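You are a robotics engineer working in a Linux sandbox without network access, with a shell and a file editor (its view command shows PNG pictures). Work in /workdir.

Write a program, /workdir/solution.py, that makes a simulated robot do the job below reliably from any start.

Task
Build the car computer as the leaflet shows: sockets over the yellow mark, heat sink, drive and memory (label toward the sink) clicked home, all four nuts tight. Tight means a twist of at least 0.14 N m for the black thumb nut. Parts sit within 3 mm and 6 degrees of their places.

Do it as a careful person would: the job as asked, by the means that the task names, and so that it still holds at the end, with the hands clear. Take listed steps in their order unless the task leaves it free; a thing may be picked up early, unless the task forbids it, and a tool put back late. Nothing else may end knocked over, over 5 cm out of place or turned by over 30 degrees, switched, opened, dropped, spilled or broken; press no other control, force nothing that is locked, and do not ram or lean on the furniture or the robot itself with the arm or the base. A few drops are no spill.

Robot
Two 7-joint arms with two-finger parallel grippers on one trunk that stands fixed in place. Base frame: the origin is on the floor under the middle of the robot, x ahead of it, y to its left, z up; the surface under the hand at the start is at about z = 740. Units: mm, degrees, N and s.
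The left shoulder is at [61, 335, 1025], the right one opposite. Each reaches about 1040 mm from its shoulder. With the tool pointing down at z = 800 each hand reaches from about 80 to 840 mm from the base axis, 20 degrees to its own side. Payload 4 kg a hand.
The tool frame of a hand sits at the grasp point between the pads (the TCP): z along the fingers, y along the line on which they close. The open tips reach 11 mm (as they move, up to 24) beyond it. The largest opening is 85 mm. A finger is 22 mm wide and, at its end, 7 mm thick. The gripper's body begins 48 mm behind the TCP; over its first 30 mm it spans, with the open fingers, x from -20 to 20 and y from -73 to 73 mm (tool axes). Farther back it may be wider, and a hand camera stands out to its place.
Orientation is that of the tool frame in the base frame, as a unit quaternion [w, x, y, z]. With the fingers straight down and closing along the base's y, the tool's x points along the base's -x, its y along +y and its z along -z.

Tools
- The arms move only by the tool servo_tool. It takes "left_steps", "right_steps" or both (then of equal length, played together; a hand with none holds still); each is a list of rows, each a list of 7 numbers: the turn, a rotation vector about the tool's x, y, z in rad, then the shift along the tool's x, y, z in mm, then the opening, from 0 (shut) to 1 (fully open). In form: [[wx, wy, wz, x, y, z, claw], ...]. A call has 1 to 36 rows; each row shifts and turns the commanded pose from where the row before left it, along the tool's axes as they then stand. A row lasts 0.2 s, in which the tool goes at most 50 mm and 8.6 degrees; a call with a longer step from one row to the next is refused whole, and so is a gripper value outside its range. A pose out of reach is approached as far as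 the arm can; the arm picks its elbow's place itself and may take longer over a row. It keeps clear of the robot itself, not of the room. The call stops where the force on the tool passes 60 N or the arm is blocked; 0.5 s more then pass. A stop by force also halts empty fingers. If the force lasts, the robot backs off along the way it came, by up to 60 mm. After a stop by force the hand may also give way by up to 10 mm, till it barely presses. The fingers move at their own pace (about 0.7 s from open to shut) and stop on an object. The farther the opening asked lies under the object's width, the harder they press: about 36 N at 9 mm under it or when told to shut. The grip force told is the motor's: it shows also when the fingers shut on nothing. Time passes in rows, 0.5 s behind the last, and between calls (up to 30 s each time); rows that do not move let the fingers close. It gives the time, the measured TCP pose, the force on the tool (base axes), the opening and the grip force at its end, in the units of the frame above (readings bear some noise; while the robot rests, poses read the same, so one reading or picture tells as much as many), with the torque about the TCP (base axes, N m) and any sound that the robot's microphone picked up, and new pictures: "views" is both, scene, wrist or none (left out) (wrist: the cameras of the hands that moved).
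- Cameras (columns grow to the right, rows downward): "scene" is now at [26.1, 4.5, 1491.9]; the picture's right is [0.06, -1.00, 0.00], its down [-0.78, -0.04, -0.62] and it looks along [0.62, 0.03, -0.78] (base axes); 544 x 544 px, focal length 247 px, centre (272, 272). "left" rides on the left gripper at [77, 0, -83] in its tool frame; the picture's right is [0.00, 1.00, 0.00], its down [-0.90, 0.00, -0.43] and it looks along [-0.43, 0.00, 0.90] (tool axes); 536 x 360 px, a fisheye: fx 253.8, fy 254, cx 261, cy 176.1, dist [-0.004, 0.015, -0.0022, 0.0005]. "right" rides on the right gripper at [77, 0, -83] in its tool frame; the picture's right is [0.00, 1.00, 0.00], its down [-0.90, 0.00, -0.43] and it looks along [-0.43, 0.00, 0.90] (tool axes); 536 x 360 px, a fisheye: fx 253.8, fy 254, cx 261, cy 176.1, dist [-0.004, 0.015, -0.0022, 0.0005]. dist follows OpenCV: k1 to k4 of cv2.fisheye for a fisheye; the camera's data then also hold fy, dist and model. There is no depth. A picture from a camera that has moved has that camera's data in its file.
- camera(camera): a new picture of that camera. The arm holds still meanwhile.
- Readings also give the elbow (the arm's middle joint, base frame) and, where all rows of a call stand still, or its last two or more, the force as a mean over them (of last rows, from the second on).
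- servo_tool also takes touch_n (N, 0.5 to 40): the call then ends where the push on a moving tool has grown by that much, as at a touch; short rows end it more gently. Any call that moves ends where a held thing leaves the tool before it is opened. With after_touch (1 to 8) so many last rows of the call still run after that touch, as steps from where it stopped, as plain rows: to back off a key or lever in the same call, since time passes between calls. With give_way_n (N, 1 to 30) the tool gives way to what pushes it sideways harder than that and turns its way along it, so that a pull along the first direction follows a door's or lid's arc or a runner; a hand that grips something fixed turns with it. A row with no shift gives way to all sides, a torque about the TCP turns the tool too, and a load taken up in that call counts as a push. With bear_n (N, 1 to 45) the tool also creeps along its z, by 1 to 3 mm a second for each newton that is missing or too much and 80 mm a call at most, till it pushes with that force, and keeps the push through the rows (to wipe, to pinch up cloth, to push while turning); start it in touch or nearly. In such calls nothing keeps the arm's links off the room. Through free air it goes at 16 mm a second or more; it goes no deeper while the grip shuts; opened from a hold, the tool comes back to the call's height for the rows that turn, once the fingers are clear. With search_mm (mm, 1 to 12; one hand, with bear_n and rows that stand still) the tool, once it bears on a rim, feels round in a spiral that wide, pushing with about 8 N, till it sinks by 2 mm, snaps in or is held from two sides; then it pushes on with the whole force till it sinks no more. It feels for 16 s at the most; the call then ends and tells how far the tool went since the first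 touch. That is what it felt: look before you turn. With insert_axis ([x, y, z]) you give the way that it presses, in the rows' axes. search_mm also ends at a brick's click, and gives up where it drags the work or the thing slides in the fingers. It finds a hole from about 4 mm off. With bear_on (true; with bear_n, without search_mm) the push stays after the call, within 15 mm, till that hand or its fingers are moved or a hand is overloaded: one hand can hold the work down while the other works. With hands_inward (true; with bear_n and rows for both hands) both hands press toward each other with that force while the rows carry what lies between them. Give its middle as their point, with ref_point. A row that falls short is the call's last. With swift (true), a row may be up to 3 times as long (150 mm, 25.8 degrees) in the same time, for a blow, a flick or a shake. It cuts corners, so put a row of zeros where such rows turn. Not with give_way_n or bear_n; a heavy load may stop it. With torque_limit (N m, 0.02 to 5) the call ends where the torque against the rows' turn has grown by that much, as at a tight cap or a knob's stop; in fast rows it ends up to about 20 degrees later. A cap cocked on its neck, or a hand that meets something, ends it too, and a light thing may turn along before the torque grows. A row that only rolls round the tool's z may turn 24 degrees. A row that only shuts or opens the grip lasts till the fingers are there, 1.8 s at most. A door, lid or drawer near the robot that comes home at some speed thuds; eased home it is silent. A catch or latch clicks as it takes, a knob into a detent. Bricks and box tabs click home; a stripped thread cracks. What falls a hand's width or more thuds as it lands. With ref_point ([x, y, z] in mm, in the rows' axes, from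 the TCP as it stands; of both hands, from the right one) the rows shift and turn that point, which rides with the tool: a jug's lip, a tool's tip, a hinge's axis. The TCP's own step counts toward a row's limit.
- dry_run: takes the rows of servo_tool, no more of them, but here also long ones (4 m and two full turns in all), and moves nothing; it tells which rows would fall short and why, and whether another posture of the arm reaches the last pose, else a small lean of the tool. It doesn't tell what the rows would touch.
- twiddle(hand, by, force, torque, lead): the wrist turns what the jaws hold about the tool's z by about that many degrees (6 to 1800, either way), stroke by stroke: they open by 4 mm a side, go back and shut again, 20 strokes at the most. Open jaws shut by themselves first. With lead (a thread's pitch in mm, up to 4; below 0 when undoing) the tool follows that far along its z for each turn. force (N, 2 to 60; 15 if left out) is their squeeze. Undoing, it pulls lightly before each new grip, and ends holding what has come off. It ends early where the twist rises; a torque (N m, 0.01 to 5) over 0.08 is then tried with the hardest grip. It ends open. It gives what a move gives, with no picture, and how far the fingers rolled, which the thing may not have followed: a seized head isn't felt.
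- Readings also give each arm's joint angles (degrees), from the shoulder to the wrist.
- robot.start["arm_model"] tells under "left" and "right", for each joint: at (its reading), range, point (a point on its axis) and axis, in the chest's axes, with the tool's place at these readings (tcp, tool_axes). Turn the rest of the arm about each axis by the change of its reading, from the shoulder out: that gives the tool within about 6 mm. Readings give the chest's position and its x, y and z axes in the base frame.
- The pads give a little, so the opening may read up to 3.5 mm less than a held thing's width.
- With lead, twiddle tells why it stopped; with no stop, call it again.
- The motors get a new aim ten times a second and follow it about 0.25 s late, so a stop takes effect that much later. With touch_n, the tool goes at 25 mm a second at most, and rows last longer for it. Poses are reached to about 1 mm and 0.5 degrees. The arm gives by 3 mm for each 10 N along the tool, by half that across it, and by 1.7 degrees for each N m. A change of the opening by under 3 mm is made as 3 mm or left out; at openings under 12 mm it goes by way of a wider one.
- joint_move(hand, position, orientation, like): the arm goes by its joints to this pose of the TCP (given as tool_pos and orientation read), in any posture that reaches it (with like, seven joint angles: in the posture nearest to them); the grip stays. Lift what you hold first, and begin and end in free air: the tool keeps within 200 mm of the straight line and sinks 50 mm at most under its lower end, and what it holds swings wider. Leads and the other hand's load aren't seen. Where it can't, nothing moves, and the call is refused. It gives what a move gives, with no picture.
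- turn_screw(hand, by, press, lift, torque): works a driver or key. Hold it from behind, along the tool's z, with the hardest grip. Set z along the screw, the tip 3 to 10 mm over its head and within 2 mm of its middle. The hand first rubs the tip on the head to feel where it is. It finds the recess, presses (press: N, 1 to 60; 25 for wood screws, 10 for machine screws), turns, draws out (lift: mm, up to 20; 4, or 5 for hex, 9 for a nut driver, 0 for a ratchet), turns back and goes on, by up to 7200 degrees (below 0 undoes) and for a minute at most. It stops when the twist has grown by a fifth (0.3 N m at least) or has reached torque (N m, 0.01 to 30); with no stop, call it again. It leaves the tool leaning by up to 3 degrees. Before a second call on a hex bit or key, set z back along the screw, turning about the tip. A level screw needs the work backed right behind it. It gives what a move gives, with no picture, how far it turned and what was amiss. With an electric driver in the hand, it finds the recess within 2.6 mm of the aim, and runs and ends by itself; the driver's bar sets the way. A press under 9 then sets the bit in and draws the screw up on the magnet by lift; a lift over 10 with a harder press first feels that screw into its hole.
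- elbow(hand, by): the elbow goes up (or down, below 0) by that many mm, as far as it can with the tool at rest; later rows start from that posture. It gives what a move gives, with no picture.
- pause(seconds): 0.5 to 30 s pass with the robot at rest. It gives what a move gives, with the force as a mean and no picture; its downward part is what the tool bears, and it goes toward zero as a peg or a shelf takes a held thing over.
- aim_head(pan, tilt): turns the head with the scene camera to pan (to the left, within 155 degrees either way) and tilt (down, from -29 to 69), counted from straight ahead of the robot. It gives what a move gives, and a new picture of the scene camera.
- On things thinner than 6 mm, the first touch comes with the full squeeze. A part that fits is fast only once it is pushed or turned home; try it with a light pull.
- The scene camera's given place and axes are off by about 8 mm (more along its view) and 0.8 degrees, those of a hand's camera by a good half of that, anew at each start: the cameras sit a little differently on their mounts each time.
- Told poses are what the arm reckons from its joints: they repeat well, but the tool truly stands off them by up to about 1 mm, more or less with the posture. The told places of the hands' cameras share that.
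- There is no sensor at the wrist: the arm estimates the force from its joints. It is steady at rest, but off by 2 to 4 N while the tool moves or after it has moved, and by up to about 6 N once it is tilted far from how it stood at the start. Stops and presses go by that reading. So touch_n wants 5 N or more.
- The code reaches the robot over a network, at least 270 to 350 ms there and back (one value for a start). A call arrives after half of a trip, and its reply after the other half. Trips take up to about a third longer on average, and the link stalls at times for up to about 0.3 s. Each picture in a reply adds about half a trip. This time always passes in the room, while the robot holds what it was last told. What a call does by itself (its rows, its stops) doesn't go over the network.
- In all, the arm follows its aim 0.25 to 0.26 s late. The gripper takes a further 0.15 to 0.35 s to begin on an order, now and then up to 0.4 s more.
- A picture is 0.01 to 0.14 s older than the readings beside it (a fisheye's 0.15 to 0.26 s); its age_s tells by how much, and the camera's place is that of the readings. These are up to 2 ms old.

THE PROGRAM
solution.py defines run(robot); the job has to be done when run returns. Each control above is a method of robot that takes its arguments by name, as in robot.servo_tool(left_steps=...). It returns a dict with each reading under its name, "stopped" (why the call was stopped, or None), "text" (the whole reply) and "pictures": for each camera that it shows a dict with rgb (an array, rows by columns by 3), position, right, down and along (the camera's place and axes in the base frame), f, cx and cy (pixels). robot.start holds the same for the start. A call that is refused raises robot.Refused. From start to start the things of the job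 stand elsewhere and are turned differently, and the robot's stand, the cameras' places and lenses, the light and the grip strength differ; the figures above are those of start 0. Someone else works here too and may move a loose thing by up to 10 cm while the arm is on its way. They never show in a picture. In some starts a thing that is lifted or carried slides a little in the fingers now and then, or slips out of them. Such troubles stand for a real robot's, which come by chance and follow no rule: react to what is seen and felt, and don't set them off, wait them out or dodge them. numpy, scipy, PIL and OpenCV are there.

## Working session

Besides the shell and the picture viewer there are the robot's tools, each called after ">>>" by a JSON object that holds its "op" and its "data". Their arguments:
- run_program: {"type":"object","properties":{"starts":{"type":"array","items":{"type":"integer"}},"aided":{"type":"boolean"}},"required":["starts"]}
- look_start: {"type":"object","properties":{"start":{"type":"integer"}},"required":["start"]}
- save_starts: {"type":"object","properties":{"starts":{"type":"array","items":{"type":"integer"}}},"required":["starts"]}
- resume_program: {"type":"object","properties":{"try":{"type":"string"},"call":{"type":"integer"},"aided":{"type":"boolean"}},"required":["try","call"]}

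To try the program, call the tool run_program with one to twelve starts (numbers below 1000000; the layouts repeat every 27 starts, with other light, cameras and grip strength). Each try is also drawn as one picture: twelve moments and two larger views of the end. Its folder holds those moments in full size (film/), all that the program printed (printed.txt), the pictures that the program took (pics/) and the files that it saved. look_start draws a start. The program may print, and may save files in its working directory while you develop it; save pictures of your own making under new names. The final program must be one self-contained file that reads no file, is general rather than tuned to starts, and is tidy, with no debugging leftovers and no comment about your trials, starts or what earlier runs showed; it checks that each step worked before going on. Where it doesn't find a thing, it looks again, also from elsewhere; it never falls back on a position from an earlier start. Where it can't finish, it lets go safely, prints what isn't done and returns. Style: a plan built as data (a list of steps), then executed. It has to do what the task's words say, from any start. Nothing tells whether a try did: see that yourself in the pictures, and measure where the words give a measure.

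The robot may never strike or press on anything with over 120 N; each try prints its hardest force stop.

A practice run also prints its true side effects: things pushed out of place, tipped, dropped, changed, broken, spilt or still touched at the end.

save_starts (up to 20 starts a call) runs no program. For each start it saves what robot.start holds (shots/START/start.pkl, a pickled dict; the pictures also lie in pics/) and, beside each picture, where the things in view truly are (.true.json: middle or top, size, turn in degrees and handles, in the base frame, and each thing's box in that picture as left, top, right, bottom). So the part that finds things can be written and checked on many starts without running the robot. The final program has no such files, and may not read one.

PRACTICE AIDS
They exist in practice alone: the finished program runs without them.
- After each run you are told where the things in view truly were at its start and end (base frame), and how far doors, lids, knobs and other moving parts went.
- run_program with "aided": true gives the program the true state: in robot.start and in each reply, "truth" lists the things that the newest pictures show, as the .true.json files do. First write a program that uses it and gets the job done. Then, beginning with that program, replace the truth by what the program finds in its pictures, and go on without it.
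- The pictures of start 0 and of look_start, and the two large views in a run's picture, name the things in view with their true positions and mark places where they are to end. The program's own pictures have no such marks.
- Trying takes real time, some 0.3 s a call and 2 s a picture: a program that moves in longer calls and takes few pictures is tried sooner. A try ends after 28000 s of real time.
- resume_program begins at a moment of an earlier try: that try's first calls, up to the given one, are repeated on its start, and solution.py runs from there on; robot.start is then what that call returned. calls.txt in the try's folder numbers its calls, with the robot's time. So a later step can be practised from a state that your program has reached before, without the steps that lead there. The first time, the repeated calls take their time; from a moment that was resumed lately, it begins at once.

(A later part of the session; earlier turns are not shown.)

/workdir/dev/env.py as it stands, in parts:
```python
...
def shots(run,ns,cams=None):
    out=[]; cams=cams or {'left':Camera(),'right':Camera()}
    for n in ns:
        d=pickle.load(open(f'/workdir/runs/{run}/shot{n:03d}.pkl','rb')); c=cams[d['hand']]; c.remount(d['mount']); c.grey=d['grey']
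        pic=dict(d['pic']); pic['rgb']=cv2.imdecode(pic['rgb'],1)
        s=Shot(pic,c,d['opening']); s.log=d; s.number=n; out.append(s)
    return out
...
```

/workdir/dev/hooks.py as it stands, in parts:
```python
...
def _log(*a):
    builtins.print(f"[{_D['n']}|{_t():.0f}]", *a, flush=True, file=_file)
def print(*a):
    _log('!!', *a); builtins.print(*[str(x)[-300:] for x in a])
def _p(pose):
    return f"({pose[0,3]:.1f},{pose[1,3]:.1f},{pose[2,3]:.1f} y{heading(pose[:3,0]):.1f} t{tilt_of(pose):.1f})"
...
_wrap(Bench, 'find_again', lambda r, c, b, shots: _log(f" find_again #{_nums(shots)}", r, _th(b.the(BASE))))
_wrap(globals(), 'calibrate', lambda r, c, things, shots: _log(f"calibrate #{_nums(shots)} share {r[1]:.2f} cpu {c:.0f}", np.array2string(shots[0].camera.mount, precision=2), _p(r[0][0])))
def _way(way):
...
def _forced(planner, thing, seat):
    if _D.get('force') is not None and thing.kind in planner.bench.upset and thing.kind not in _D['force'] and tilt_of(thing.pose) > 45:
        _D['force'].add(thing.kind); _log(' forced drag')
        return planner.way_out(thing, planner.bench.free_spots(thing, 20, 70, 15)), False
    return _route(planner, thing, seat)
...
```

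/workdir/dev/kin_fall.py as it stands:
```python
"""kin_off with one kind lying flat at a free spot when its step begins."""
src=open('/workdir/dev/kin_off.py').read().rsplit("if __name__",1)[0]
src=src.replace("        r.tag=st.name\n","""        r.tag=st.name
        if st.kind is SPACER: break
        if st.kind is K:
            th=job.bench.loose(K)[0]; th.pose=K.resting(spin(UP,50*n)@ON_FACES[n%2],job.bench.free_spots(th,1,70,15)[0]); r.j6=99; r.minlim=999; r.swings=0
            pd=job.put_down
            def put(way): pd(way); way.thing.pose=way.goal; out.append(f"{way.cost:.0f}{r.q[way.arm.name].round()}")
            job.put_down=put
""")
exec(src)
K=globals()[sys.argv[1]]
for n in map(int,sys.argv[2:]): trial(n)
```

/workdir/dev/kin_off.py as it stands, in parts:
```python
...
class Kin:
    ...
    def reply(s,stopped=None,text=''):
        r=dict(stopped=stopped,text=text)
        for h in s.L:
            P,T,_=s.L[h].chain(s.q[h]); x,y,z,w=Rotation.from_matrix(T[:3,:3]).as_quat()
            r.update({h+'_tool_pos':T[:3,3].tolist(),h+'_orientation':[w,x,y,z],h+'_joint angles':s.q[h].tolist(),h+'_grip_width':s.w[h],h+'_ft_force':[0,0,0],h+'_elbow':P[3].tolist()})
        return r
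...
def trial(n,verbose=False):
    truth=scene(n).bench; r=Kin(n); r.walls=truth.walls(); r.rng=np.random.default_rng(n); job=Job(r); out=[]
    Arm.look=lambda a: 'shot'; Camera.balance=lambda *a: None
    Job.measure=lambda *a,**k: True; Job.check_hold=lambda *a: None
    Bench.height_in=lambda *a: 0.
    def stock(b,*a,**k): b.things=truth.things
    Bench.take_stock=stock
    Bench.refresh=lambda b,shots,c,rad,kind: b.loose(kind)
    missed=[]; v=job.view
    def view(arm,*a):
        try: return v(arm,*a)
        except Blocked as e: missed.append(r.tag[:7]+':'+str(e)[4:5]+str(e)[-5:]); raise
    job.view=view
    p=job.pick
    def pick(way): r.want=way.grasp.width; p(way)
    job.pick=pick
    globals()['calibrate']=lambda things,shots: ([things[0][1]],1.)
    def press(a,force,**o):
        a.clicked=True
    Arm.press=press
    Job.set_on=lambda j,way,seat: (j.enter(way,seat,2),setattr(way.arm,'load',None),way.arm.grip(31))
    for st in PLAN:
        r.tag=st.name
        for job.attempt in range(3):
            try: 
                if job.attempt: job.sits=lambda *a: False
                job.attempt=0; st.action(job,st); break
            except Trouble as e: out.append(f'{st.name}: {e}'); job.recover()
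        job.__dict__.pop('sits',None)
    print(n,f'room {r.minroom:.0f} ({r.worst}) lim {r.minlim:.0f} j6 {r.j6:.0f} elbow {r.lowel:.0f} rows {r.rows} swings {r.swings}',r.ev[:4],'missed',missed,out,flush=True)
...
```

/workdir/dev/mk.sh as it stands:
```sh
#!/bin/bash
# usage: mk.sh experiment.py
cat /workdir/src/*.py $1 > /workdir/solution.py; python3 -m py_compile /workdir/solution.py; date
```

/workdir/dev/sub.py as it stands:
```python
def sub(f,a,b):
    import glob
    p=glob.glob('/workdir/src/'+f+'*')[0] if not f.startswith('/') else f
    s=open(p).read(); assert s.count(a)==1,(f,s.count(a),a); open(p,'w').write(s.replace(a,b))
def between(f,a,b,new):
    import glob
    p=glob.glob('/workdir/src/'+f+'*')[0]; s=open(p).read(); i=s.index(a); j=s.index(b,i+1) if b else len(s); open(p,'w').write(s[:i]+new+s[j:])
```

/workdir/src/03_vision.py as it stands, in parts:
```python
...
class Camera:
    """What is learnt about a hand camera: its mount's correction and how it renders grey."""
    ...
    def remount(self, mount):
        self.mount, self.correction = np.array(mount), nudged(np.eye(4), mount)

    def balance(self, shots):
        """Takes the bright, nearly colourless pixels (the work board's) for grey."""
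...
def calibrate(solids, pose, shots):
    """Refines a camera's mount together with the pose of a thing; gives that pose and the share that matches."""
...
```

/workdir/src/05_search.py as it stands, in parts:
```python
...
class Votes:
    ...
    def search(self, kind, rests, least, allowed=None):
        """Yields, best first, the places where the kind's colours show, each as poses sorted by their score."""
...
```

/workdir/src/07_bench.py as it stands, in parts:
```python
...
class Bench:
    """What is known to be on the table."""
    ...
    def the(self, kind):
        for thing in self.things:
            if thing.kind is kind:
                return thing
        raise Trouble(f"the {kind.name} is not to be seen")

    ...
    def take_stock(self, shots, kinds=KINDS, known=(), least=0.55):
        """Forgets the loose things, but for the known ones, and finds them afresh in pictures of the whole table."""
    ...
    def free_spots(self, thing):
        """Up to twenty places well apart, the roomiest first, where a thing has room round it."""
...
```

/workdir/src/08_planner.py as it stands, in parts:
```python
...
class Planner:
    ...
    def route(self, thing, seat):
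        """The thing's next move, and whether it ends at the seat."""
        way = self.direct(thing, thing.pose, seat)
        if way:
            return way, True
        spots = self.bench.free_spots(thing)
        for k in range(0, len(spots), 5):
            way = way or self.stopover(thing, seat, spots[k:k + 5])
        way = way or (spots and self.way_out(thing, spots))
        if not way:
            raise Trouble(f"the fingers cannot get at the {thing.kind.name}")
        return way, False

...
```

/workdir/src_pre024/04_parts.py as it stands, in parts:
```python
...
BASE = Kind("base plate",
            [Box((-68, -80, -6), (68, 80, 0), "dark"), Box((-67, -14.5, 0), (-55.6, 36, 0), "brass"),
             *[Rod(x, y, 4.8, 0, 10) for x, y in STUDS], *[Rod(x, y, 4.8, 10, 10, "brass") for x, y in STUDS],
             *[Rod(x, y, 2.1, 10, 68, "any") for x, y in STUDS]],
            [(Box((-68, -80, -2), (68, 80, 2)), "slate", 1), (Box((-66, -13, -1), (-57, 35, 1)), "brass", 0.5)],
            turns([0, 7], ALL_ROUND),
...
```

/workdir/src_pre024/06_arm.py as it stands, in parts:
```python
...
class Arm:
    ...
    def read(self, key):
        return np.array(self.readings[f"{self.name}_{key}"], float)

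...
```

```bash
cd /workdir && cat > /tmp/e.py <<'EOF'
exec(open('/workdir/dev/sub.py').read())
sub('09', '''            turned = sum(map(float, re.findall(r"fingers rolled: (-?[\\d.]+)", reply["text"])[:1]))
''', '''            told = re.search(r"fingers rolled: (-?[\\d.]+)", reply["text"])
            turned = float(told.group(1)) if told else 0.0
''')
sub('/workdir/dev/hooks.py', 'lambda r, c, things, shots: _log(f"calibrate', 'lambda r, c, solids, pose, shots: _log(f"calibrate')
sub('/workdir/dev/hooks.py', '_p(r[0][0])))', '_p(r[0])))')
sub('/workdir/dev/hooks.py', 'free_spots(thing, 20, 70, 15)', 'free_spots(thing)')
sub('/workdir/dev/kin_off.py', "lambda things,shots: ([things[0][1]],1.)", "lambda solids,pose,shots: (pose,1.)")
sub('/workdir/dev/kin_fall.py', "free_spots(th,1,70,15)", "free_spots(th)")
EOF
python3 /tmp/e.py; dev/mk.sh; cat dev/stock_off.py; cat dev/cal_off.py; sed -n 60,110p dev/hooks.py | cut -c1-260; nproc
```

```text
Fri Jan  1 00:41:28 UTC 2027
exec(open('/workdir/dev/env.py').read())
up='-u' in sys.argv
for run in [a for a in sys.argv[1:] if a[0]!='-']:
    cams={'left':Camera(),'right':Camera()}
    S=shots(run,range(12),cams); C=shots(run,range(12,26),cams); L=shots(run,[26],cams)[0]
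    for h,c in cams.items():
        last=[pickle.load(open(f,'rb')) for f in sorted(glob.glob(f'/workdir/runs/{run}/shot0[2-9]*.pkl'))[6:]]
        d=[d for d in last if d['hand']==h]
        if d: c.remount(d[0]['mount'])
        c.balance([s for s in S if s.log['hand']==h])
    T=[t for v in L.log['truth'].values() for t in v]
    B=Bench(); t0=time.time()
    if up: B.upset=set(KINDS)
    B.take_stock(S,[BASE]); o=[versus(B.the(BASE),T)]
    B.refresh(C[7:],B.the(BASE).middle,20,BASE); B.take_stock(S,known=B.loose(BASE))
    print(run[4:],o[0],'|',*(t.kind.name[:2]+versus(t,T) for t in B.things),f'{time.time()-t0:.0f}s',flush=True)
exec(open('/workdir/dev/env.py').read())
import time
out=pickle.load(open('dev/mounts.pkl','rb')) if os.path.exists('dev/mounts.pkl') else {}
for d in sorted(glob.glob('runs/01[12]_start*')):
    r=os.path.basename(d)
    if r in out: continue
    S=load(r); T=pickle.load(open(d+'/truth.pkl','rb'))
    t=[t for t in T if t['name']=='computer base plate'][0]
    g=flat(t['centre'][0],t['centre'][1],t['centre'][2]-31,t['yaw']+90)
    if t['tilt']: g=frame((463,31,755),spin((0,1,0),-8)@spin(UP,7))
    out[r]={}
    for h in ('left','right'):
        m=np.zeros(6); C=[s for s in S if s.log['hand']==h and s.log['tag']=='cal']
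        m=C[0].camera.mount
        t0=time.time(); (p,),q=calibrate([(BASE.solids,g)],C); m=C[0].camera.mount
        print(r,h,m.round(2),p[:3,3].round(2),rotation_vector(p[:3,:3]).round(2),round(q,2),t['centre'],round(time.time()-t0,1))
        out[r][h]=m; out[r][h+'_base']=p
pickle.dump(out,open('dev/mounts.pkl','wb'))
    pic = _D['pic']; shot.number = _D['shot']; _D['shot'] += 1
    pic['rgb'] = cv2.imencode('.png', np.asarray(pic['rgb'], np.uint8))[1]
    B = _D['job'].bench
    pickle.dump(dict(pic=pic, hand=arm.name, mount=arm.camera.mount, grey=arm.camera.grey, opening=arm.opening, call=_D['n'], t=_t(), truth=_D['truth'],
                     things=[(t.kind.name, t.pose, t.fitted, t.match) for t in B.things], cloth=B.cloth, load=arm.load and arm.load.kind.name, held=arm.held), open(f"shot{shot.number:03d}.pkl", 'wb'))
_wrap(Arm, 'look', _look)
def _nums(shots): return ','.join(str(getattr(s, 'number', '?')) for s in shots)
_last = {}
_wrap(globals(), 'fit', lambda r, c, *a, **k: _last.update(fit=r))
def _measure(r, c, job, thing, shots, *a, **k):
    old = _last['old']; pose, share = _last['fit']
    _log(f" measure #{_nums(shots)} {thing.kind.name} {r} share {share:.2f} moved", pose[:3, 3]-old[:3, 3], f"{gap(old, pose)[1]:.1f}deg ->", _p(pose), _vs(thing))
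_wrap(Job, 'measure', _measure, lambda job, thing, *a, **k: _last.update(old=thing.pose.copy()))
def _hold(r, c, job, way, shot):
    d = inverse(_last['held']) @ way.arm.held; e = way.grasp.pose @ way.arm.held
    _log(f" hold #{shot.number} share {_last['fit'][1]:.2f} change", d[:3, 3], rotation_vector(d[:3, :3]), 'total', e[:3, 3], rotation_vector(e[:3, :3]), _vs(way.thing))
_wrap(Job, 'check_hold', _hold, lambda job, way, shot: _last.update(held=way.arm.held.copy()))
def _stock(r, c, bench, shots, *a, **k):
    _log(f"stock #{shots[0].number}-{shots[-1].number} cpu {c:.0f} cloth {len(bench.cloth)}")
    for t in bench.things: _log('      ', _th(t))
_wrap(Bench, 'take_stock', _stock)
_wrap(Bench, 'refresh', lambda r, c, b, shots, *a: _log(f" refresh #{_nums(shots)} cpu {c:.1f}", *map(_th, r), '| loose', {k.name[:2]: len(b.loose(k)) for k in (SINK, SPACER, NUT)}))
_wrap(Bench, 'find_again', lambda r, c, b, shots: _log(f" find_again #{_nums(shots)}", r, _th(b.the(BASE))))
_wrap(globals(), 'calibrate', lambda r, c, solids, pose, shots: _log(f"calibrate #{_nums(shots)} share {r[1]:.2f} cpu {c:.0f}", np.array2string(shots[0].camera.mount, precision=2), _p(r[0])))
def _way(way):
    ln = [angle_between(-UP, (p@way.grasp.pose)[:3, 2]) for p in (way.start, way.goal)]
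    return f"{way.arm.name} {way.thing.kind.name} cost {way.cost:.0f} {_p(way.start)} -> {_p(way.goal)} lean {ln[0]:.0f},{ln[1]:.0f} grasp {way.grasp.pose[:3,3]}"
_route = Planner.route
def _forced(planner, thing, seat):
    if _D.get('force') is not None and thing.kind in planner.bench.upset and thing.kind not in _D['force'] and tilt_of(thing.pose) > 45:
        _D['force'].add(thing.kind); _log(' forced drag')
        return planner.way_out(thing, planner.bench.free_spots(thing)), False
    return _route(planner, thing, seat)
Planner.route = _forced
_wrap(Planner, 'route', lambda r, c, *a: _log(f" route way={bool(r[0])} final={r[1]} cpu {c:.1f}"))
_wrap(Planner, 'way_out', lambda r, c, p, th, sp: _log(f" WAYOUT cpu {c:.1f}", r and (_way(r), r.grasp.width, r.grasp.cost)))
_wrap(Job, 'pick', None, lambda job, way: _log(' PICK', _way(way)))
_wrap(Job, 'bring', lambda r, c, job, way, step: _log(' home', r[:3, 3]))
_wrap(Bench, 'height_in', lambda r, c, b, kind, seat, shots: _log(f" height_in #{_nums(shots)} {kind.name} {r if r is None else round(r, 1)} share {_last['fit'][1]:.2f}", _vs(Thing(kind, b.place(seat)))))
_wrap(Arm, 'swing_elbow', lambda r, c, arm, path: _log(f" swing {arm.name} cpu {c:.1f}", _last['ja'], '->', arm.read('joint angles')), lambda arm, path: _last.update(ja=arm.read('joint angles')))
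_wrap(Job, 'recover', None, lambda job: _log(' recover'))
_wrap(globals(), 'carry_out', lambda r, c, job, step: _log(f"=== {step.name} {'done' if r else 'FAILED'} cpu {c:.0f}"), lambda job, step: _log('=== begin', step.name))
_glide = Arm.glide
_D['drops'] = {}
_rng = np.random.default_rng(0)
def _dropping(arm, path):
    todo = arm.load and _D['drops'].get(arm.load.kind.name)
    if not todo or len(path) < 8 or arm.lowest(path[len(path)//2]) < ROOF - 25 or _D.get('once') is arm.load:
        return _glide(arm, path)
    share, tilt = todo.pop(0)
    if share is None:
2
```

```bash
cd /workdir && head -c 700 dev/env.py; cat > /tmp/c.py <<'EOF'
exec(open('/workdir/dev/env.py').read())
import re as _re
old={}; exec(''.join(open(f).read() for f in sorted(glob.glob('/workdir/src_pre024/0[0-3]*.py'))), old)
run='023_start52'
res=[]
for which in (0,1):
    cams={'left':Camera(),'right':Camera()}
    S=shots(run,range(12),cams); C=shots(run,range(12,19),cams)
    for h,c in cams.items(): c.remount(np.zeros(6)); c.balance([s for s in S if s.log['hand']==h])
    B=Bench(); B.take_stock(S,[BASE],least=.35); g=B.the(BASE).pose
    if which: p,q=calibrate(BASE.solids,g,C)
    else: (p,),q=old['calibrate']([(BASE.solids,g)],C)
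    print(p[:3,3],q,C[0].camera.mount)
EOF
python3 /tmp/c.py; time python3 dev/stock_off.py 023_start52 023_start64; time python3 dev/kin_off.py 0 2>&1 | tail -5 | cut -c1-250
```

```text
import glob,pickle,sys,os
_ns=globals()
for _f in sorted(glob.glob('/workdir/src/*.py')):
    exec(compile(open(_f).read(),_f,'exec'),_ns)
def draw(shot,items,scale=3,crop=None,reach=1.5,flip=False):
    im=cv2.resize(np.clip(shot.image,0,255).astype(np.uint8)[:,:,::-1],None,fx=scale,fy=scale,interpolation=cv2.INTER_CUBIC)
    allp=[]
    for solids,pose in items:
        eye=shot.pose[:3,3]
        pts=np.concatenate([p[0] for s in solids if s.tint for p in s.outline(apply(inverse(pose),eye))])
        w=apply(pose,pts); k=~hidden(solids,pose,eye,w,-.15); w=w[k]; vis=shot.sees(w)
        for p,v in zip(shot.project(w),vis):
            q=(p+.5)*scale-.5; allp.append(q)
            if abs(q)[604.20343963 -85.7134392  759.00744391] 0.8237951807228916 [ 6.02618581  0.26496022 -6.58361785  0.13506788 -0.4325614  -0.29609686]
[604.20343963 -85.7134392  759.00744391] 0.8237951807228916 [ 6.02618581  0.26496022 -6.58361785  0.13506788 -0.4325614  -0.29609686]
start52 0.92[-2,6,-2] | wo0.35[-0,7,-1] ba1.07[-0,6,-14] ma1.00[-4,2,-3] he0.94[-2,2,-2 T2/0] to1.11[2,6,-13] fl0.81[-3,4,-0] me0.60[-1,3,-2] sp0.82(635,-23) sp0.82[2,6,0] sp0.76[-1,6,1] sp0.69[1,6,0] th1.14[2,6,-11 T5/0] th1.10[2,6,-12 T4/0] th1.01[3,5,-9 T173/180] th0.76[2,6,-11 T4/0] 37s
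start64 1.22[1,-0,0] | wo1.13[1,0,-1] ba1.44[0,-1,-0] ma1.35[1,-0,-1] he1.14[0,-1,-0] to1.20[1,0,-2] fl0.97[0,-1,-0] me0.96[-0,-1,-1] sp1.32[1,0,-1] sp1.21[1,1,-0] sp1.20[1,0,0] sp1.04[1,0,1] th1.39[1,-0,0 T180/180] th1.38[1,1,-0] th1.35[1,0,1] th1.24(558,-251) 35s
0 room 28 (finding the parts) lim 3 j6 39 elbow 1185 rows 1674 swings 2 [] missed [] []
real	1m12.975s
user	1m9.738s
sys	0m0.920s

real	0m6.578s
user	0m6.507s
sys	0m0.060s
```

```bash
cd /workdir && dev/mk.sh && grep -c "development hooks" solution.py; md5sum solution.py; cp solution.py dev/solution_024.py; rm -rf src_024; cp -r src src_024; df -h /workdir | tail -1
```

```text
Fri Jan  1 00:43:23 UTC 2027
0
5f44ab2869e98fe7fe64b1690a78ff35  solution.py
/dev/vda        252G  7.1G   75G   9% /
```

>>> {"op": "run_program", "data": {"starts": [200,201,202,203,204,205,206,207,208,209]}}

```text
start 200: the program ran to its end; ended at 1866 s after 600 calls; force stops 0; side effects: none; picture: runs/024_start200/film.png
truly, at the start (base frame, mm): computer base plate middle [638.0, -28.0, 789.0], turned -90.0 degrees; main board middle [722.0, 172.0, 771.0], turned -90.0 degrees; top plate with fan middle [723.0, -228.0, 771.0], turned -90.0 degrees; brass spacer middle [549.0, -28.0, 774.0], turned 18.0 degrees; brass spacer middle [625.0, -303.0, 774.0], turned -97.0 degrees; brass spacer middle [482.0, -233.0, 762.0], turned -34.0 degrees; brass spacer middle [491.0, -145.0, 762.0], turned -170.0 degrees; blue heat sink middle [472.0, 204.0, 753.0], turned 139.0 degrees; blue memory card middle [618.0, 217.0, 768.0], turned -90.0 degrees; red flash drive middle [558.0, 217.0, 771.0], turned -90.0 degrees; black thumb nut middle [482.0, -104.0, 747.0], turned -29.0 degrees; black thumb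 nut middle [538.0, -113.0, 759.0], turned -132.0 degrees; black thumb nut middle [536.0, -253.0, 759.0], turned 159.0 degrees; black thumb nut middle [519.0, -346.0, 747.0], turned 2.0 degrees; grey work board middle [658.0, -28.0, 753.0], turned -90.0 degrees; green work shorts middle [632.0, 431.0, 773.0], its own corners (two of the hem, then the upper outer ends) [[622.0, 385.0, 741.0], [751.0, 394.0, 741.0], [750.0, 499.0, 745.0], [602.0, 524.0, 742.0]], the middle of its top edge [708.0, 451.0, 741.0], 18% lying open
truly, at the end (base frame, mm): computer base plate middle [639.0, 4.0, 789.0], turned -89.0 degrees; main board middle [639.0, 4.0, 777.0], turned -89.0 degrees; top plate with fan middle [639.0, 4.0, 823.0], turned -89.0 degrees; brass spacer middle [683.0, 58.0, 792.0], turned -12.0 degrees; brass spacer middle [683.0, -51.0, 792.0], turned -36.0 degrees; brass spacer middle [596.0, -50.0, 792.0], turned -21.0 degrees; brass spacer middle [594.0, 57.0, 792.0], turned -155.0 degrees; blue memory card middle [679.0, 4.0, 786.0], turned -89.0 degrees; red flash drive middle [640.0, -29.0, 789.0], turned -90.0 degrees; black thumb nut middle [682.0, 58.0, 825.0], turned -31.0 degrees; black thumb nut middle [595.0, -51.0, 825.0], turned -156.0 degrees; black thumb nut middle [683.0, -50.0, 825.0], turned 148.0 degrees; black thumb nut middle [594.0, 57.0, 825.0], turned -79.0 degrees; green work shorts middle [632.0, 431.0, 773.0], its own corners (two of the hem, then the upper outer ends) [[622.0, 385.0, 741.0], [751.0, 394.0, 741.0], [750.0, 499.0, 745.0], [602.0, 524.0, 742.0]], the middle of its top edge [708.0, 451.0, 741.0], 18% lying open
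base plate: the left arm fell short
memory: the memory card slipped out of the fingers
nut 2: the thumb nut slipped out of the fingers
The computer is built.

start 201: the program ran to its end; ended at 2051 s after 689 calls; force stops 0; side effects: none; picture: runs/024_start201/film.png
truly, at the start (base frame, mm): computer base plate middle [638.0, 22.0, 789.0], turned -90.0 degrees; main board middle [722.0, 222.0, 771.0], turned -90.0 degrees; top plate with fan middle [723.0, -178.0, 771.0], turned -90.0 degrees; brass spacer middle [605.0, -130.0, 774.0], turned -136.0 degrees; brass spacer middle [530.0, -58.0, 774.0], turned 28.0 degrees; brass spacer middle [498.0, -136.0, 762.0], turned 170.0 degrees; brass spacer middle [640.0, -305.0, 762.0], turned 80.0 degrees; blue heat sink middle [575.0, 142.0, 765.0], turned -24.0 degrees; blue memory card middle [618.0, 267.0, 768.0], turned -90.0 degrees; red flash drive middle [558.0, 267.0, 771.0], turned -90.0 degrees; black thumb nut middle [497.0, -58.0, 747.0], turned -174.0 degrees; black thumb nut middle [493.0, 11.0, 747.0], turned -56.0 degrees; black thumb nut middle [570.0, -302.0, 747.0], turned -31.0 degrees; black thumb nut middle [523.0, -254.0, 759.0], turned 123.0 degrees; grey work board middle [658.0, 22.0, 753.0], turned -90.0 degrees; green work shorts middle [632.0, 481.0, 773.0], its own corners (two of the hem, then the upper outer ends) [[622.0, 435.0, 741.0], [751.0, 444.0, 741.0], [750.0, 549.0, 745.0], [602.0, 574.0, 742.0]], the middle of its top edge [708.0, 501.0, 741.0], 18% lying open
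truly, at the end (base frame, mm): computer base plate middle [638.0, 23.0, 789.0], turned -91.0 degrees; main board middle [638.0, 23.0, 777.0], turned -91.0 degrees; top plate with fan middle [638.0, 23.0, 823.0], turned -91.0 degrees; brass spacer middle [594.0, -30.0, 792.0], turned -127.0 degrees; brass spacer middle [681.0, -31.0, 792.0], turned 61.0 degrees; brass spacer middle [594.0, 78.0, 792.0], turned 113.0 degrees; blue memory card middle [678.0, 22.0, 786.0], turned -91.0 degrees; red flash drive middle [638.0, -10.0, 789.0], turned -92.0 degrees; black thumb nut middle [593.0, -30.0, 825.0], turned 109.0 degrees; black thumb nut middle [681.0, -31.0, 825.0], turned 108.0 degrees; green work shorts middle [632.0, 481.0, 773.0], its own corners (two of the hem, then the upper outer ends) [[622.0, 435.0, 741.0], [751.0, 444.0, 741.0], [750.0, 549.0, 745.0], [602.0, 574.0, 742.0]], the middle of its top edge [708.0, 501.0, 741.0], 18% lying open
nut 4: the thumb nut slipped out of the fingers
nut 4: the thumb nut is no longer where it was seen
nut 4: the fingers were held up on the way down to the thumb nut
The computer is built.

start 202: the program ran to its end; ended at 1881 s after 579 calls; force stops 0; side effects: none; picture: runs/024_start202/film.png
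truly, at the start (base frame, mm): computer base plate middle [638.0, 22.0, 789.0], turned -90.0 degrees; main board middle [722.0, 222.0, 771.0], turned -90.0 degrees; top plate with fan middle [723.0, -178.0, 771.0], turned -90.0 degrees; brass spacer middle [492.0, -119.0, 746.0], turned 91.0 degrees; brass spacer middle [584.0, -115.0, 774.0], turned -172.0 degrees; brass spacer middle [526.0, -192.0, 774.0], turned 29.0 degrees; brass spacer middle [544.0, -46.0, 774.0], turned -139.0 degrees; blue heat sink middle [502.0, 133.0, 760.0], turned 145.0 degrees; blue memory card middle [618.0, 267.0, 768.0], turned -90.0 degrees; red flash drive middle [558.0, 267.0, 771.0], turned -90.0 degrees; black thumb nut middle [470.0, -136.0, 747.0], turned 89.0 degrees; black thumb nut middle [466.0, -76.0, 747.0], turned -138.0 degrees; black thumb nut middle [523.0, -339.0, 747.0], turned -156.0 degrees; black thumb nut middle [583.0, -210.0, 759.0], turned -77.0 degrees; grey work board middle [658.0, 22.0, 753.0], turned -90.0 degrees
truly, at the end (base frame, mm): computer base plate middle [638.0, 23.0, 789.0], turned -90.0 degrees; main board middle [638.0, 22.0, 777.0], turned -90.0 degrees; top plate with fan middle [638.0, 22.0, 823.0], turned -90.0 degrees; brass spacer middle [595.0, -31.0, 792.0], turned -110.0 degrees; brass spacer middle [683.0, -31.0, 792.0], turned -124.0 degrees; brass spacer middle [593.0, 77.0, 792.0], turned 41.0 degrees; blue memory card middle [678.0, 23.0, 786.0], turned -90.0 degrees; red flash drive middle [639.0, -11.0, 789.0], turned 90.0 degrees; black thumb nut middle [681.0, 77.0, 825.0], turned 144.0 degrees; black thumb nut middle [593.0, 77.0, 825.0], turned -152.0 degrees; black thumb nut middle [594.0, -31.0, 825.0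], turned -164.0 degrees; black thumb nut middle [682.0, -31.0, 825.0], turned -77.0 degrees; green work shorts middle [632.0, 481.0, 773.0], its own corners (two of the hem, then the upper outer ends) [[622.0, 435.0, 741.0], [751.0, 444.0, 741.0], [750.0, 548.0, 745.0], [602.0, 574.0, 742.0]], the middle of its top edge [708.0, 501.0, 741.0], 18% lying open
spacer 4: the spacer is no longer where it was seen
The computer is built.

start 203: the program ran to its end; ended at 2529 s after 901 calls; force stops 0; side effects: none; picture: runs/024_start203/film.png
truly, at the start (base frame, mm): computer base plate middle [640.0, -28.0, 789.0], turned -90.0 degrees; main board middle [724.0, 172.0, 771.0], turned -90.0 degrees; top plate with fan middle [726.0, -228.0, 771.0], turned -90.0 degrees; brass spacer middle [511.0, -71.0, 762.0], turned -161.0 degrees; brass spacer middle [490.0, -150.0, 762.0], turned -143.0 degrees; brass spacer middle [528.0, -211.0, 774.0], turned 117.0 degrees; brass spacer middle [619.0, -164.0, 774.0], turned 127.0 degrees; blue heat sink middle [496.0, 134.0, 759.0], turned 26.0 degrees; blue memory card middle [620.0, 217.0, 768.0], turned -90.0 degrees; red flash drive middle [560.0, 216.0, 771.0], turned -90.0 degrees; black thumb nut middle [470.0, -112.0, 747.0], turned 49.0 degrees; black thumb nut middle [574.0, -226.0, 759.0], turned 154.0 degrees; black thumb nut middle [510.0, -257.0, 747.0], turned -76.0 degrees; black thumb nut middle [472.0, -328.0, 747.0], turned 55.0 degrees; grey work board middle [660.0, -28.0, 753.0], turned -90.0 degrees; green work shorts middle [632.0, 431.0, 773.0], its own corners (two of the hem, then the upper outer ends) [[622.0, 385.0, 741.0], [751.0, 394.0, 741.0], [750.0, 499.0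, 745.0], [602.0, 524.0, 742.0]], the middle of its top edge [708.0, 451.0, 741.0], 18% lying open
truly, at the end (base frame, mm): computer base plate middle [621.0, -29.0, 789.0], turned -91.0 degrees; main board middle [620.0, -29.0, 777.0], turned -91.0 degrees; top plate with fan middle [622.0, -29.0, 823.0], turned -91.0 degrees; brass spacer middle [577.0, -82.0, 792.0], turned -15.0 degrees; brass spacer middle [665.0, -83.0, 792.0], turned -175.0 degrees; red flash drive middle [621.0, -62.0, 789.0], turned -91.0 degrees; black thumb nut middle [576.0, -82.0, 825.0], turned -170.0 degrees; black thumb nut middle [664.0, -83.0, 825.0], turned 126.0 degrees; black thumb nut middle [578.0, 26.0, 825.0], turned -77.0 degrees; black thumb nut middle [666.0, 25.0, 825.0], turned 56.0 degrees; green work shorts middle [632.0, 431.0, 773.0], its own corners (two of the hem, then the upper outer ends) [[622.0, 385.0, 741.0], [751.0, 394.0, 741.0], [750.0, 499.0, 745.0], [602.0, 524.0, 742.0]], the middle of its top edge [708.0, 451.0, 741.0], 18% lying open
main board: the main board slipped out of the fingers
drive: the flash drive slipped out of the fingers
spacer 4: the spacer slipped out of the fingers
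nut 1: the thumb nut slipped out of the fingers
The computer is built.

start 204: the program ran to its end; ended at 1622 s after 469 calls; force stops 0; side effects: none; picture: runs/024_start204/film.png
truly, at the start (base frame, mm): computer base plate middle [588.0, 22.0, 789.0], turned -90.0 degrees; main board middle [672.0, 222.0, 771.0], turned -90.0 degrees; top plate with fan middle [673.0, -178.0, 771.0], turned -90.0 degrees; brass spacer middle [591.0, -209.0, 774.0], turned -118.0 degrees; brass spacer middle [409.0, -120.0, 762.0], turned -43.0 degrees; brass spacer middle [476.0, -49.0, 774.0], turned -73.0 degrees; brass spacer middle [432.0, 22.0, 762.0], turned -145.0 degrees; blue heat sink middle [458.0, 252.0, 762.0], turned -6.0 degrees; blue memory card middle [568.0, 267.0, 768.0], turned -90.0 degrees; red flash drive middle [508.0, 267.0, 771.0], turned -90.0 degrees; black thumb nut middle [420.0, -81.0, 747.0], turned -157.0 degrees; black thumb nut middle [438.0, -15.0, 747.0], turned -58.0 degrees; black thumb nut middle [546.0, -302.0, 747.0], turned 140.0 degrees; black thumb nut middle [493.0, -319.0, 747.0], turned -75.0 degrees; grey work board middle [608.0, 22.0, 753.0], turned -90.0 degrees; green work shorts middle [582.0, 481.0, 773.0], its own corners (two of the hem, then the upper outer ends) [[572.0, 435.0, 741.0], [701.0, 444.0, 741.0], [700.0, 549.0, 745.0], [552.0, 574.0, 742.0]], the middle of its top edge [658.0, 501.0, 741.0], 18% lying open
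truly, at the end (base frame, mm): computer base plate middle [587.0, 22.0, 789.0], turned -91.0 degrees; main board middle [587.0, 22.0, 777.0], turned -91.0 degrees; top plate with fan middle [588.0, 23.0, 823.0], turned -91.0 degrees; brass spacer middle [543.0, -31.0, 792.0], turned -97.0 degrees; brass spacer middle [632.0, 76.0, 792.0], turned -72.0 degrees; brass spacer middle [631.0, -32.0, 792.0], turned -31.0 degrees; blue memory card middle [628.0, 21.0, 786.0], turned -91.0 degrees; red flash drive middle [587.0, -11.0, 789.0], turned 89.0 degrees; black thumb nut middle [632.0, 76.0, 825.0], turned -169.0 degrees; black thumb nut middle [544.0, 77.0, 825.0], turned -86.0 degrees; black thumb nut middle [543.0, -31.0, 825.0], turned 69.0 degrees; black thumb nut middle [631.0, -32.0, 825.0], turned -80.0 degrees; green work shorts middle [582.0, 481.0, 773.0], its own corners (two of the hem, then the upper outer ends) [[572.0, 435.0, 741.0], [701.0, 444.0, 741.0], [700.0, 549.0, 745.0], [552.0, 574.0, 742.0]], the middle of its top edge [658.0, 501.0, 741.0], 18% lying open
The computer is built.

start 205: the program ran to its end; ended at 1545 s after 459 calls; force stops 0; side effects: none; picture: runs/024_start205/film.png
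truly, at the start (base frame, mm): computer base plate middle [596.0, 12.0, 789.0], turned -90.0 degrees; main board middle [679.0, 212.0, 771.0], turned -90.0 degrees; top plate with fan middle [682.0, -188.0, 771.0], turned -90.0 degrees; brass spacer middle [449.0, -42.0, 762.0], turned -31.0 degrees; brass spacer middle [540.0, -151.0, 774.0], turned 28.0 degrees; brass spacer middle [488.0, -54.0, 774.0], turned -93.0 degrees; brass spacer middle [552.0, -113.0, 774.0], turned 164.0 degrees; blue heat sink middle [421.0, 227.0, 753.0], turned 121.0 degrees; blue memory card middle [574.0, 257.0, 768.0], turned -90.0 degrees; red flash drive middle [514.0, 256.0, 771.0], turned -90.0 degrees; black thumb nut middle [569.0, -210.0, 759.0], turned 91.0 degrees; black thumb nut middle [448.0, -187.0, 747.0], turned 45.0 degrees; black thumb nut middle [517.0, -208.0, 759.0], turned -90.0 degrees; black thumb nut middle [447.0, -298.0, 747.0], turned 15.0 degrees; grey work board middle [616.0, 12.0, 753.0], turned -90.0 degrees; green work shorts middle [582.0, 481.0, 773.0], its own corners (two of the hem, then the upper outer ends) [[572.0, 435.0, 741.0], [701.0, 444.0, 741.0], [700.0, 548.0, 745.0], [552.0, 574.0, 742.0]], the middle of its top edge [658.0, 501.0, 741.0], 18% lying open
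truly, at the end (base frame, mm): computer base plate middle [597.0, 11.0, 789.0], turned -89.0 degrees; main board middle [597.0, 11.0, 777.0], turned -89.0 degrees; top plate with fan middle [597.0, 12.0, 823.0], turned -89.0 degrees; brass spacer middle [553.0, -42.0, 792.0], turned -35.0 degrees; brass spacer middle [642.0, -42.0, 792.0], turned 86.0 degrees; brass spacer middle [552.0, 65.0, 792.0], turned -78.0 degrees; brass spacer middle [640.0, 66.0, 792.0], turned 130.0 degrees; blue heat sink middle [597.0, 27.0, 785.0], turned -179.0 degrees; blue memory card middle [637.0, 12.0, 786.0], turned -89.0 degrees; red flash drive middle [598.0, -22.0, 789.0], turned -89.0 degrees; black thumb nut middle [640.0, 66.0, 825.0], turned 88.0 degrees; black thumb nut middle [552.0, 65.0, 825.0], turned 44.0 degrees; black thumb nut middle [641.0, -42.0, 825.0], turned -109.0 degrees; black thumb nut middle [553.0, -43.0, 825.0], turned 13.0 degrees; green work shorts middle [582.0, 481.0, 773.0], its own corners (two of the hem, then the upper outer ends) [[572.0, 435.0, 741.0], [701.0, 444.0, 741.0], [700.0, 548.0, 745.0], [552.0, 574.0, 742.0]], the middle of its top edge [658.0, 501.0, 741.0], 18% lying open
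The computer is built.

start 206: the program ran to its end; ended at 2013 s after 658 calls; force stops 0; side effects: none; picture: runs/024_start206/film.png
truly, at the start (base frame, mm): computer base plate middle [688.0, 22.0, 789.0], turned -90.0 degrees; main board middle [772.0, 222.0, 771.0], turned -90.0 degrees; top plate with fan middle [773.0, -178.0, 771.0], turned -90.0 degrees; brass spacer middle [562.0, -95.0, 762.0], turned -158.0 degrees; brass spacer middle [674.0, -305.0, 762.0], turned 35.0 degrees; brass spacer middle [540.0, -201.0, 746.0], turned 100.0 degrees; brass spacer middle [533.0, -142.0, 762.0], turned -153.0 degrees; blue heat sink middle [577.0, 172.0, 765.0], turned 18.0 degrees; blue memory card middle [668.0, 267.0, 768.0], turned -90.0 degrees; red flash drive middle [608.0, 267.0, 771.0], turned -90.0 degrees; black thumb nut middle [518.0, -83.0, 747.0], turned 3.0 degrees; black thumb nut middle [508.0, -178.0, 747.0], turned -95.0 degrees; black thumb nut middle [624.0, -232.0, 759.0], turned 25.0 degrees; black thumb nut middle [581.0, -295.0, 747.0], turned -68.0 degrees; grey work board middle [708.0, 22.0, 753.0], turned -90.0 degrees; green work shorts middle [682.0, 481.0, 773.0], its own corners (two of the hem, then the upper outer ends) [[672.0, 436.0, 741.0], [801.0, 444.0, 741.0], [800.0, 549.0, 745.0], [652.0, 574.0, 742.0]], the middle of its top edge [758.0, 501.0, 741.0], 18% lying open
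truly, at the end (base frame, mm): computer base plate middle [639.0, 11.0, 789.0], turned -90.0 degrees; main board middle [639.0, 11.0, 777.0], turned -90.0 degrees; top plate with fan middle [639.0, 12.0, 823.0], turned -90.0 degrees; brass spacer middle [594.0, 65.0, 792.0], turned -114.0 degrees; brass spacer middle [683.0, -43.0, 792.0], turned 98.0 degrees; brass spacer middle [595.0, -43.0, 792.0], turned 125.0 degrees; brass spacer middle [683.0, 65.0, 792.0], turned 171.0 degrees; blue memory card middle [679.0, 10.0, 786.0], turned -90.0 degrees; red flash drive middle [639.0, -22.0, 789.0], turned 90.0 degrees; black thumb nut middle [683.0, 65.0, 825.0], turned -7.0 degrees; black thumb nut middle [683.0, -43.0, 825.0], turned -134.0 degrees; black thumb nut middle [595.0, -43.0, 825.0], turned 25.0 degrees; black thumb nut middle [595.0, 65.0, 825.0], turned -147.0 degrees; green work shorts middle [682.0, 481.0, 773.0], its own corners (two of the hem, then the upper outer ends) [[672.0, 436.0, 741.0], [801.0, 444.0, 741.0], [800.0, 549.0, 745.0], [652.0, 574.0, 742.0]], the middle of its top edge [758.0, 501.0, 741.0], 18% lying open
memory: the memory card slipped out of the fingers
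memory: the memory card slipped out of the fingers
spacer 2: the spacer slipped out of the fingers
The computer is built.

start 207: the program ran to its end; ended at 2171 s after 700 calls; force stops 0; side effects: none; picture: runs/024_start207/film.png
truly, at the start (base frame, mm): computer base plate middle [588.0, 22.0, 789.0], turned -90.0 degrees; main board middle [672.0, 222.0, 771.0], turned -90.0 degrees; top plate with fan middle [673.0, -178.0, 771.0], turned -90.0 degrees; brass spacer middle [566.0, -292.0, 762.0], turned -87.0 degrees; brass spacer middle [433.0, -43.0, 762.0], turned 130.0 degrees; brass spacer middle [411.0, -193.0, 762.0], turned 76.0 degrees; brass spacer middle [459.0, -45.0, 762.0], turned -87.0 degrees; blue heat sink middle [451.0, 156.0, 759.0], turned 87.0 degrees; blue memory card middle [568.0, 267.0, 768.0], turned -90.0 degrees; red flash drive middle [508.0, 267.0, 771.0], turned -90.0 degrees; black thumb nut middle [587.0, -110.0, 759.0], turned 134.0 degrees; black thumb nut middle [581.0, -249.0, 759.0], turned -45.0 degrees; black thumb nut middle [507.0, -225.0, 759.0], turned -139.0 degrees; black thumb nut middle [505.0, -295.0, 747.0], turned -111.0 degrees; grey work board middle [608.0, 22.0, 753.0], turned -90.0 degrees
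truly, at the end (base frame, mm): computer base plate middle [587.0, 22.0, 789.0], turned -91.0 degrees; main board middle [588.0, 21.0, 777.0], turned -91.0 degrees; top plate with fan middle [588.0, 21.0, 823.0], turned -91.0 degrees; brass spacer middle [543.0, -31.0, 792.0], turned -70.0 degrees; brass spacer middle [630.0, -33.0, 792.0], turned 151.0 degrees; red flash drive middle [588.0, -12.0, 789.0], turned -91.0 degrees; black thumb nut middle [632.0, 75.0, 825.0], turned 138.0 degrees; black thumb nut middle [544.0, 76.0, 825.0], turned 3.0 degrees; black thumb nut middle [631.0, -33.0, 825.0], turned -148.0 degrees; black thumb nut middle [543.0, -32.0, 825.0], turned 165.0 degrees; green work shorts middle [582.0, 481.0, 773.0], its own corners (two of the hem, then the upper outer ends) [[572.0, 435.0, 741.0], [701.0, 444.0, 741.0], [700.0, 549.0, 745.0], [552.0, 574.0, 742.0]], the middle of its top edge [658.0, 501.0, 741.0], 18% lying open
heat sink: the heat sink slipped out of the fingers
nut 3: the thumb nut slipped out of the fingers
nut 3: the thumb nut slipped out of the fingers
The computer is built.

start 208: the program ran to its end; ended at 1774 s after 522 calls; force stops 0; side effects: none; picture: runs/024_start208/film.png
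truly, at the start (base frame, mm): computer base plate middle [599.0, 8.0, 789.0], turned 88.0 degrees; main board middle [672.0, 222.0, 771.0], turned -90.0 degrees; top plate with fan middle [673.0, -178.0, 771.0], turned -90.0 degrees; brass spacer middle [477.0, 21.0, 774.0], turned -128.0 degrees; brass spacer middle [487.0, -124.0, 774.0], turned -164.0 degrees; brass spacer middle [443.0, 1.0, 762.0], turned 98.0 degrees; brass spacer middle [592.0, -162.0, 774.0], turned -32.0 degrees; blue heat sink middle [556.0, 153.0, 765.0], turned 77.0 degrees; blue memory card middle [568.0, 267.0, 768.0], turned -90.0 degrees; red flash drive middle [508.0, 267.0, 771.0], turned -90.0 degrees; black thumb nut middle [586.0, -115.0, 759.0], turned 152.0 degrees; black thumb nut middle [416.0, -74.0, 747.0], turned -108.0 degrees; black thumb nut middle [512.0, -308.0, 747.0], turned 73.0 degrees; black thumb nut middle [553.0, -292.0, 747.0], turned 64.0 degrees; grey work board middle [608.0, 22.0, 753.0], turned -90.0 degrees
truly, at the end (base frame, mm): computer base plate middle [602.0, 14.0, 789.0], turned -94.0 degrees; main board middle [602.0, 14.0, 777.0], turned -94.0 degrees; top plate with fan middle [603.0, 14.0, 823.0], turned -94.0 degrees; brass spacer middle [555.0, -37.0, 792.0], turned -131.0 degrees; brass spacer middle [643.0, -43.0, 792.0], turned -113.0 degrees; brass spacer middle [651.0, 64.0, 792.0], turned 75.0 degrees; brass spacer middle [563.0, 71.0, 792.0], turned -8.0 degrees; red flash drive middle [600.0, -19.0, 789.0], turned 86.0 degrees; black thumb nut middle [562.0, 71.0, 825.0], turned -148.0 degrees; black thumb nut middle [650.0, 64.0, 825.0], turned -121.0 degrees; black thumb nut middle [642.0, -44.0, 825.0], turned 20.0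 degrees; black thumb nut middle [554.0, -37.0, 825.0], turned -30.0 degrees; green work shorts middle [582.0, 481.0, 773.0], its own corners (two of the hem, then the upper outer ends) [[572.0, 435.0, 741.0], [701.0, 444.0, 741.0], [700.0, 549.0, 745.0], [552.0, 574.0, 742.0]], the middle of its top edge [658.0, 501.0, 741.0], 18% lying open
nut 3: the thumb nut slipped out of the fingers
The computer is built.

start 209: the program ran to its end; ended at 2154 s after 886 calls; force stops 0; side effects: cc nut on the floor; picture: runs/024_start209/film.png
truly, at the start (base frame, mm): computer base plate middle [459.0, 31.0, 786.0], turned -83.0 degrees; main board middle [672.0, 222.0, 771.0], turned -90.0 degrees; top plate with fan middle [673.0, -178.0, 771.0], turned -90.0 degrees; brass spacer middle [596.0, -83.0, 774.0], turned -73.0 degrees; brass spacer middle [507.0, -156.0, 774.0], turned 180.0 degrees; brass spacer middle [491.0, -123.0, 774.0], turned 102.0 degrees; brass spacer middle [561.0, -270.0, 774.0], turned 29.0 degrees; blue heat sink middle [433.0, 203.0, 753.0], turned -46.0 degrees; blue memory card middle [568.0, 267.0, 768.0], turned -90.0 degrees; red flash drive middle [508.0, 267.0, 771.0], turned -90.0 degrees; black thumb nut middle [538.0, -112.0, 759.0], turned -10.0 degrees; black thumb nut middle [435.0, -142.0, 747.0], turned -164.0 degrees; black thumb nut middle [466.0, -295.0, 751.0], turned 144.0 degrees; black thumb nut middle [481.0, -325.0, 747.0], turned 138.0 degrees; grey work board middle [608.0, 22.0, 753.0], turned -90.0 degrees; green work shorts middle [582.0, 481.0, 773.0], its own corners (two of the hem, then the upper outer ends) [[572.0, 435.0, 741.0], [701.0, 444.0, 741.0], [700.0, 548.0, 745.0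], [552.0, 574.0, 742.0]], the middle of its top edge [658.0, 501.0, 741.0], 18% lying open
truly, at the end (base frame, mm): computer base plate middle [518.0, 25.0, 789.0], turned -82.0 degrees; main board middle [518.0, 25.0, 777.0], turned -82.0 degrees; top plate with fan middle [518.0, 25.0, 823.0], turned -82.0 degrees; brass spacer middle [569.0, -22.0, 792.0], turned -22.0 degrees; brass spacer middle [481.0, -35.0, 792.0], turned -172.0 degrees; red flash drive middle [523.0, -8.0, 789.0], turned -83.0 degrees; black thumb nut middle [554.0, 85.0, 825.0], turned -38.0 degrees; black thumb nut middle [569.0, -22.0, 825.0], turned -177.0 degrees; black thumb nut middle [466.0, 72.0, 825.0], turned 46.0 degrees; green work shorts middle [582.0, 481.0, 773.0], its own corners (two of the hem, then the upper outer ends) [[572.0, 435.0, 741.0], [701.0, 444.0, 741.0], [700.0, 548.0, 745.0], [552.0, 574.0, 742.0]], the middle of its top edge [658.0, 501.0, 741.0], 18% lying open
nut 3: the nut came off its stud
nut 4: no loose thumb nut is to be seen
nut 4: no loose thumb nut is to be seen
nut 4: no loose thumb nut is to be seen
nut 4: no loose thumb nut is to be seen
nut 4: no loose thumb nut is to be seen
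nut 4: no loose thumb nut is to be seen
Not done: nut 4
```

```bash
cd /workdir; md5sum solution.py; ls runs/024_start201 runs/024_start201/film | head -40; ls runs/024_start201/pics | wc -l; head -5 runs/024_start201/calls.txt | cut -c1-250; for d in runs/024_*; do echo $d $(grep -ci "leant\|lean" $d/calls.txt); done
```

```text
5f44ab2869e98fe7fe64b1690a78ff35  solution.py
runs/024_start201:
calls.txt
film
film.png
pics
printed.txt
solution.py

runs/024_start201/film:
00_0s.png
01_47s.png
02_93s.png
03_190s.png
04_272s.png
05_424s.png
06_584s.png
07_996s.png
08_1172s.png
09_1460s.png
10_1709s.png
11_2051s.png
350
1 5.5 s servo_tool
2 11.3 s servo_tool
3 12.4 s servo_tool
4 12.7 s camera
5 14.8 s servo_tool
runs/024_start200 0
runs/024_start201 0
runs/024_start202 0
runs/024_start203 0
runs/024_start204 0
runs/024_start205 0
runs/024_start206 0
runs/024_start207 0
runs/024_start208 0
runs/024_start209 0
```

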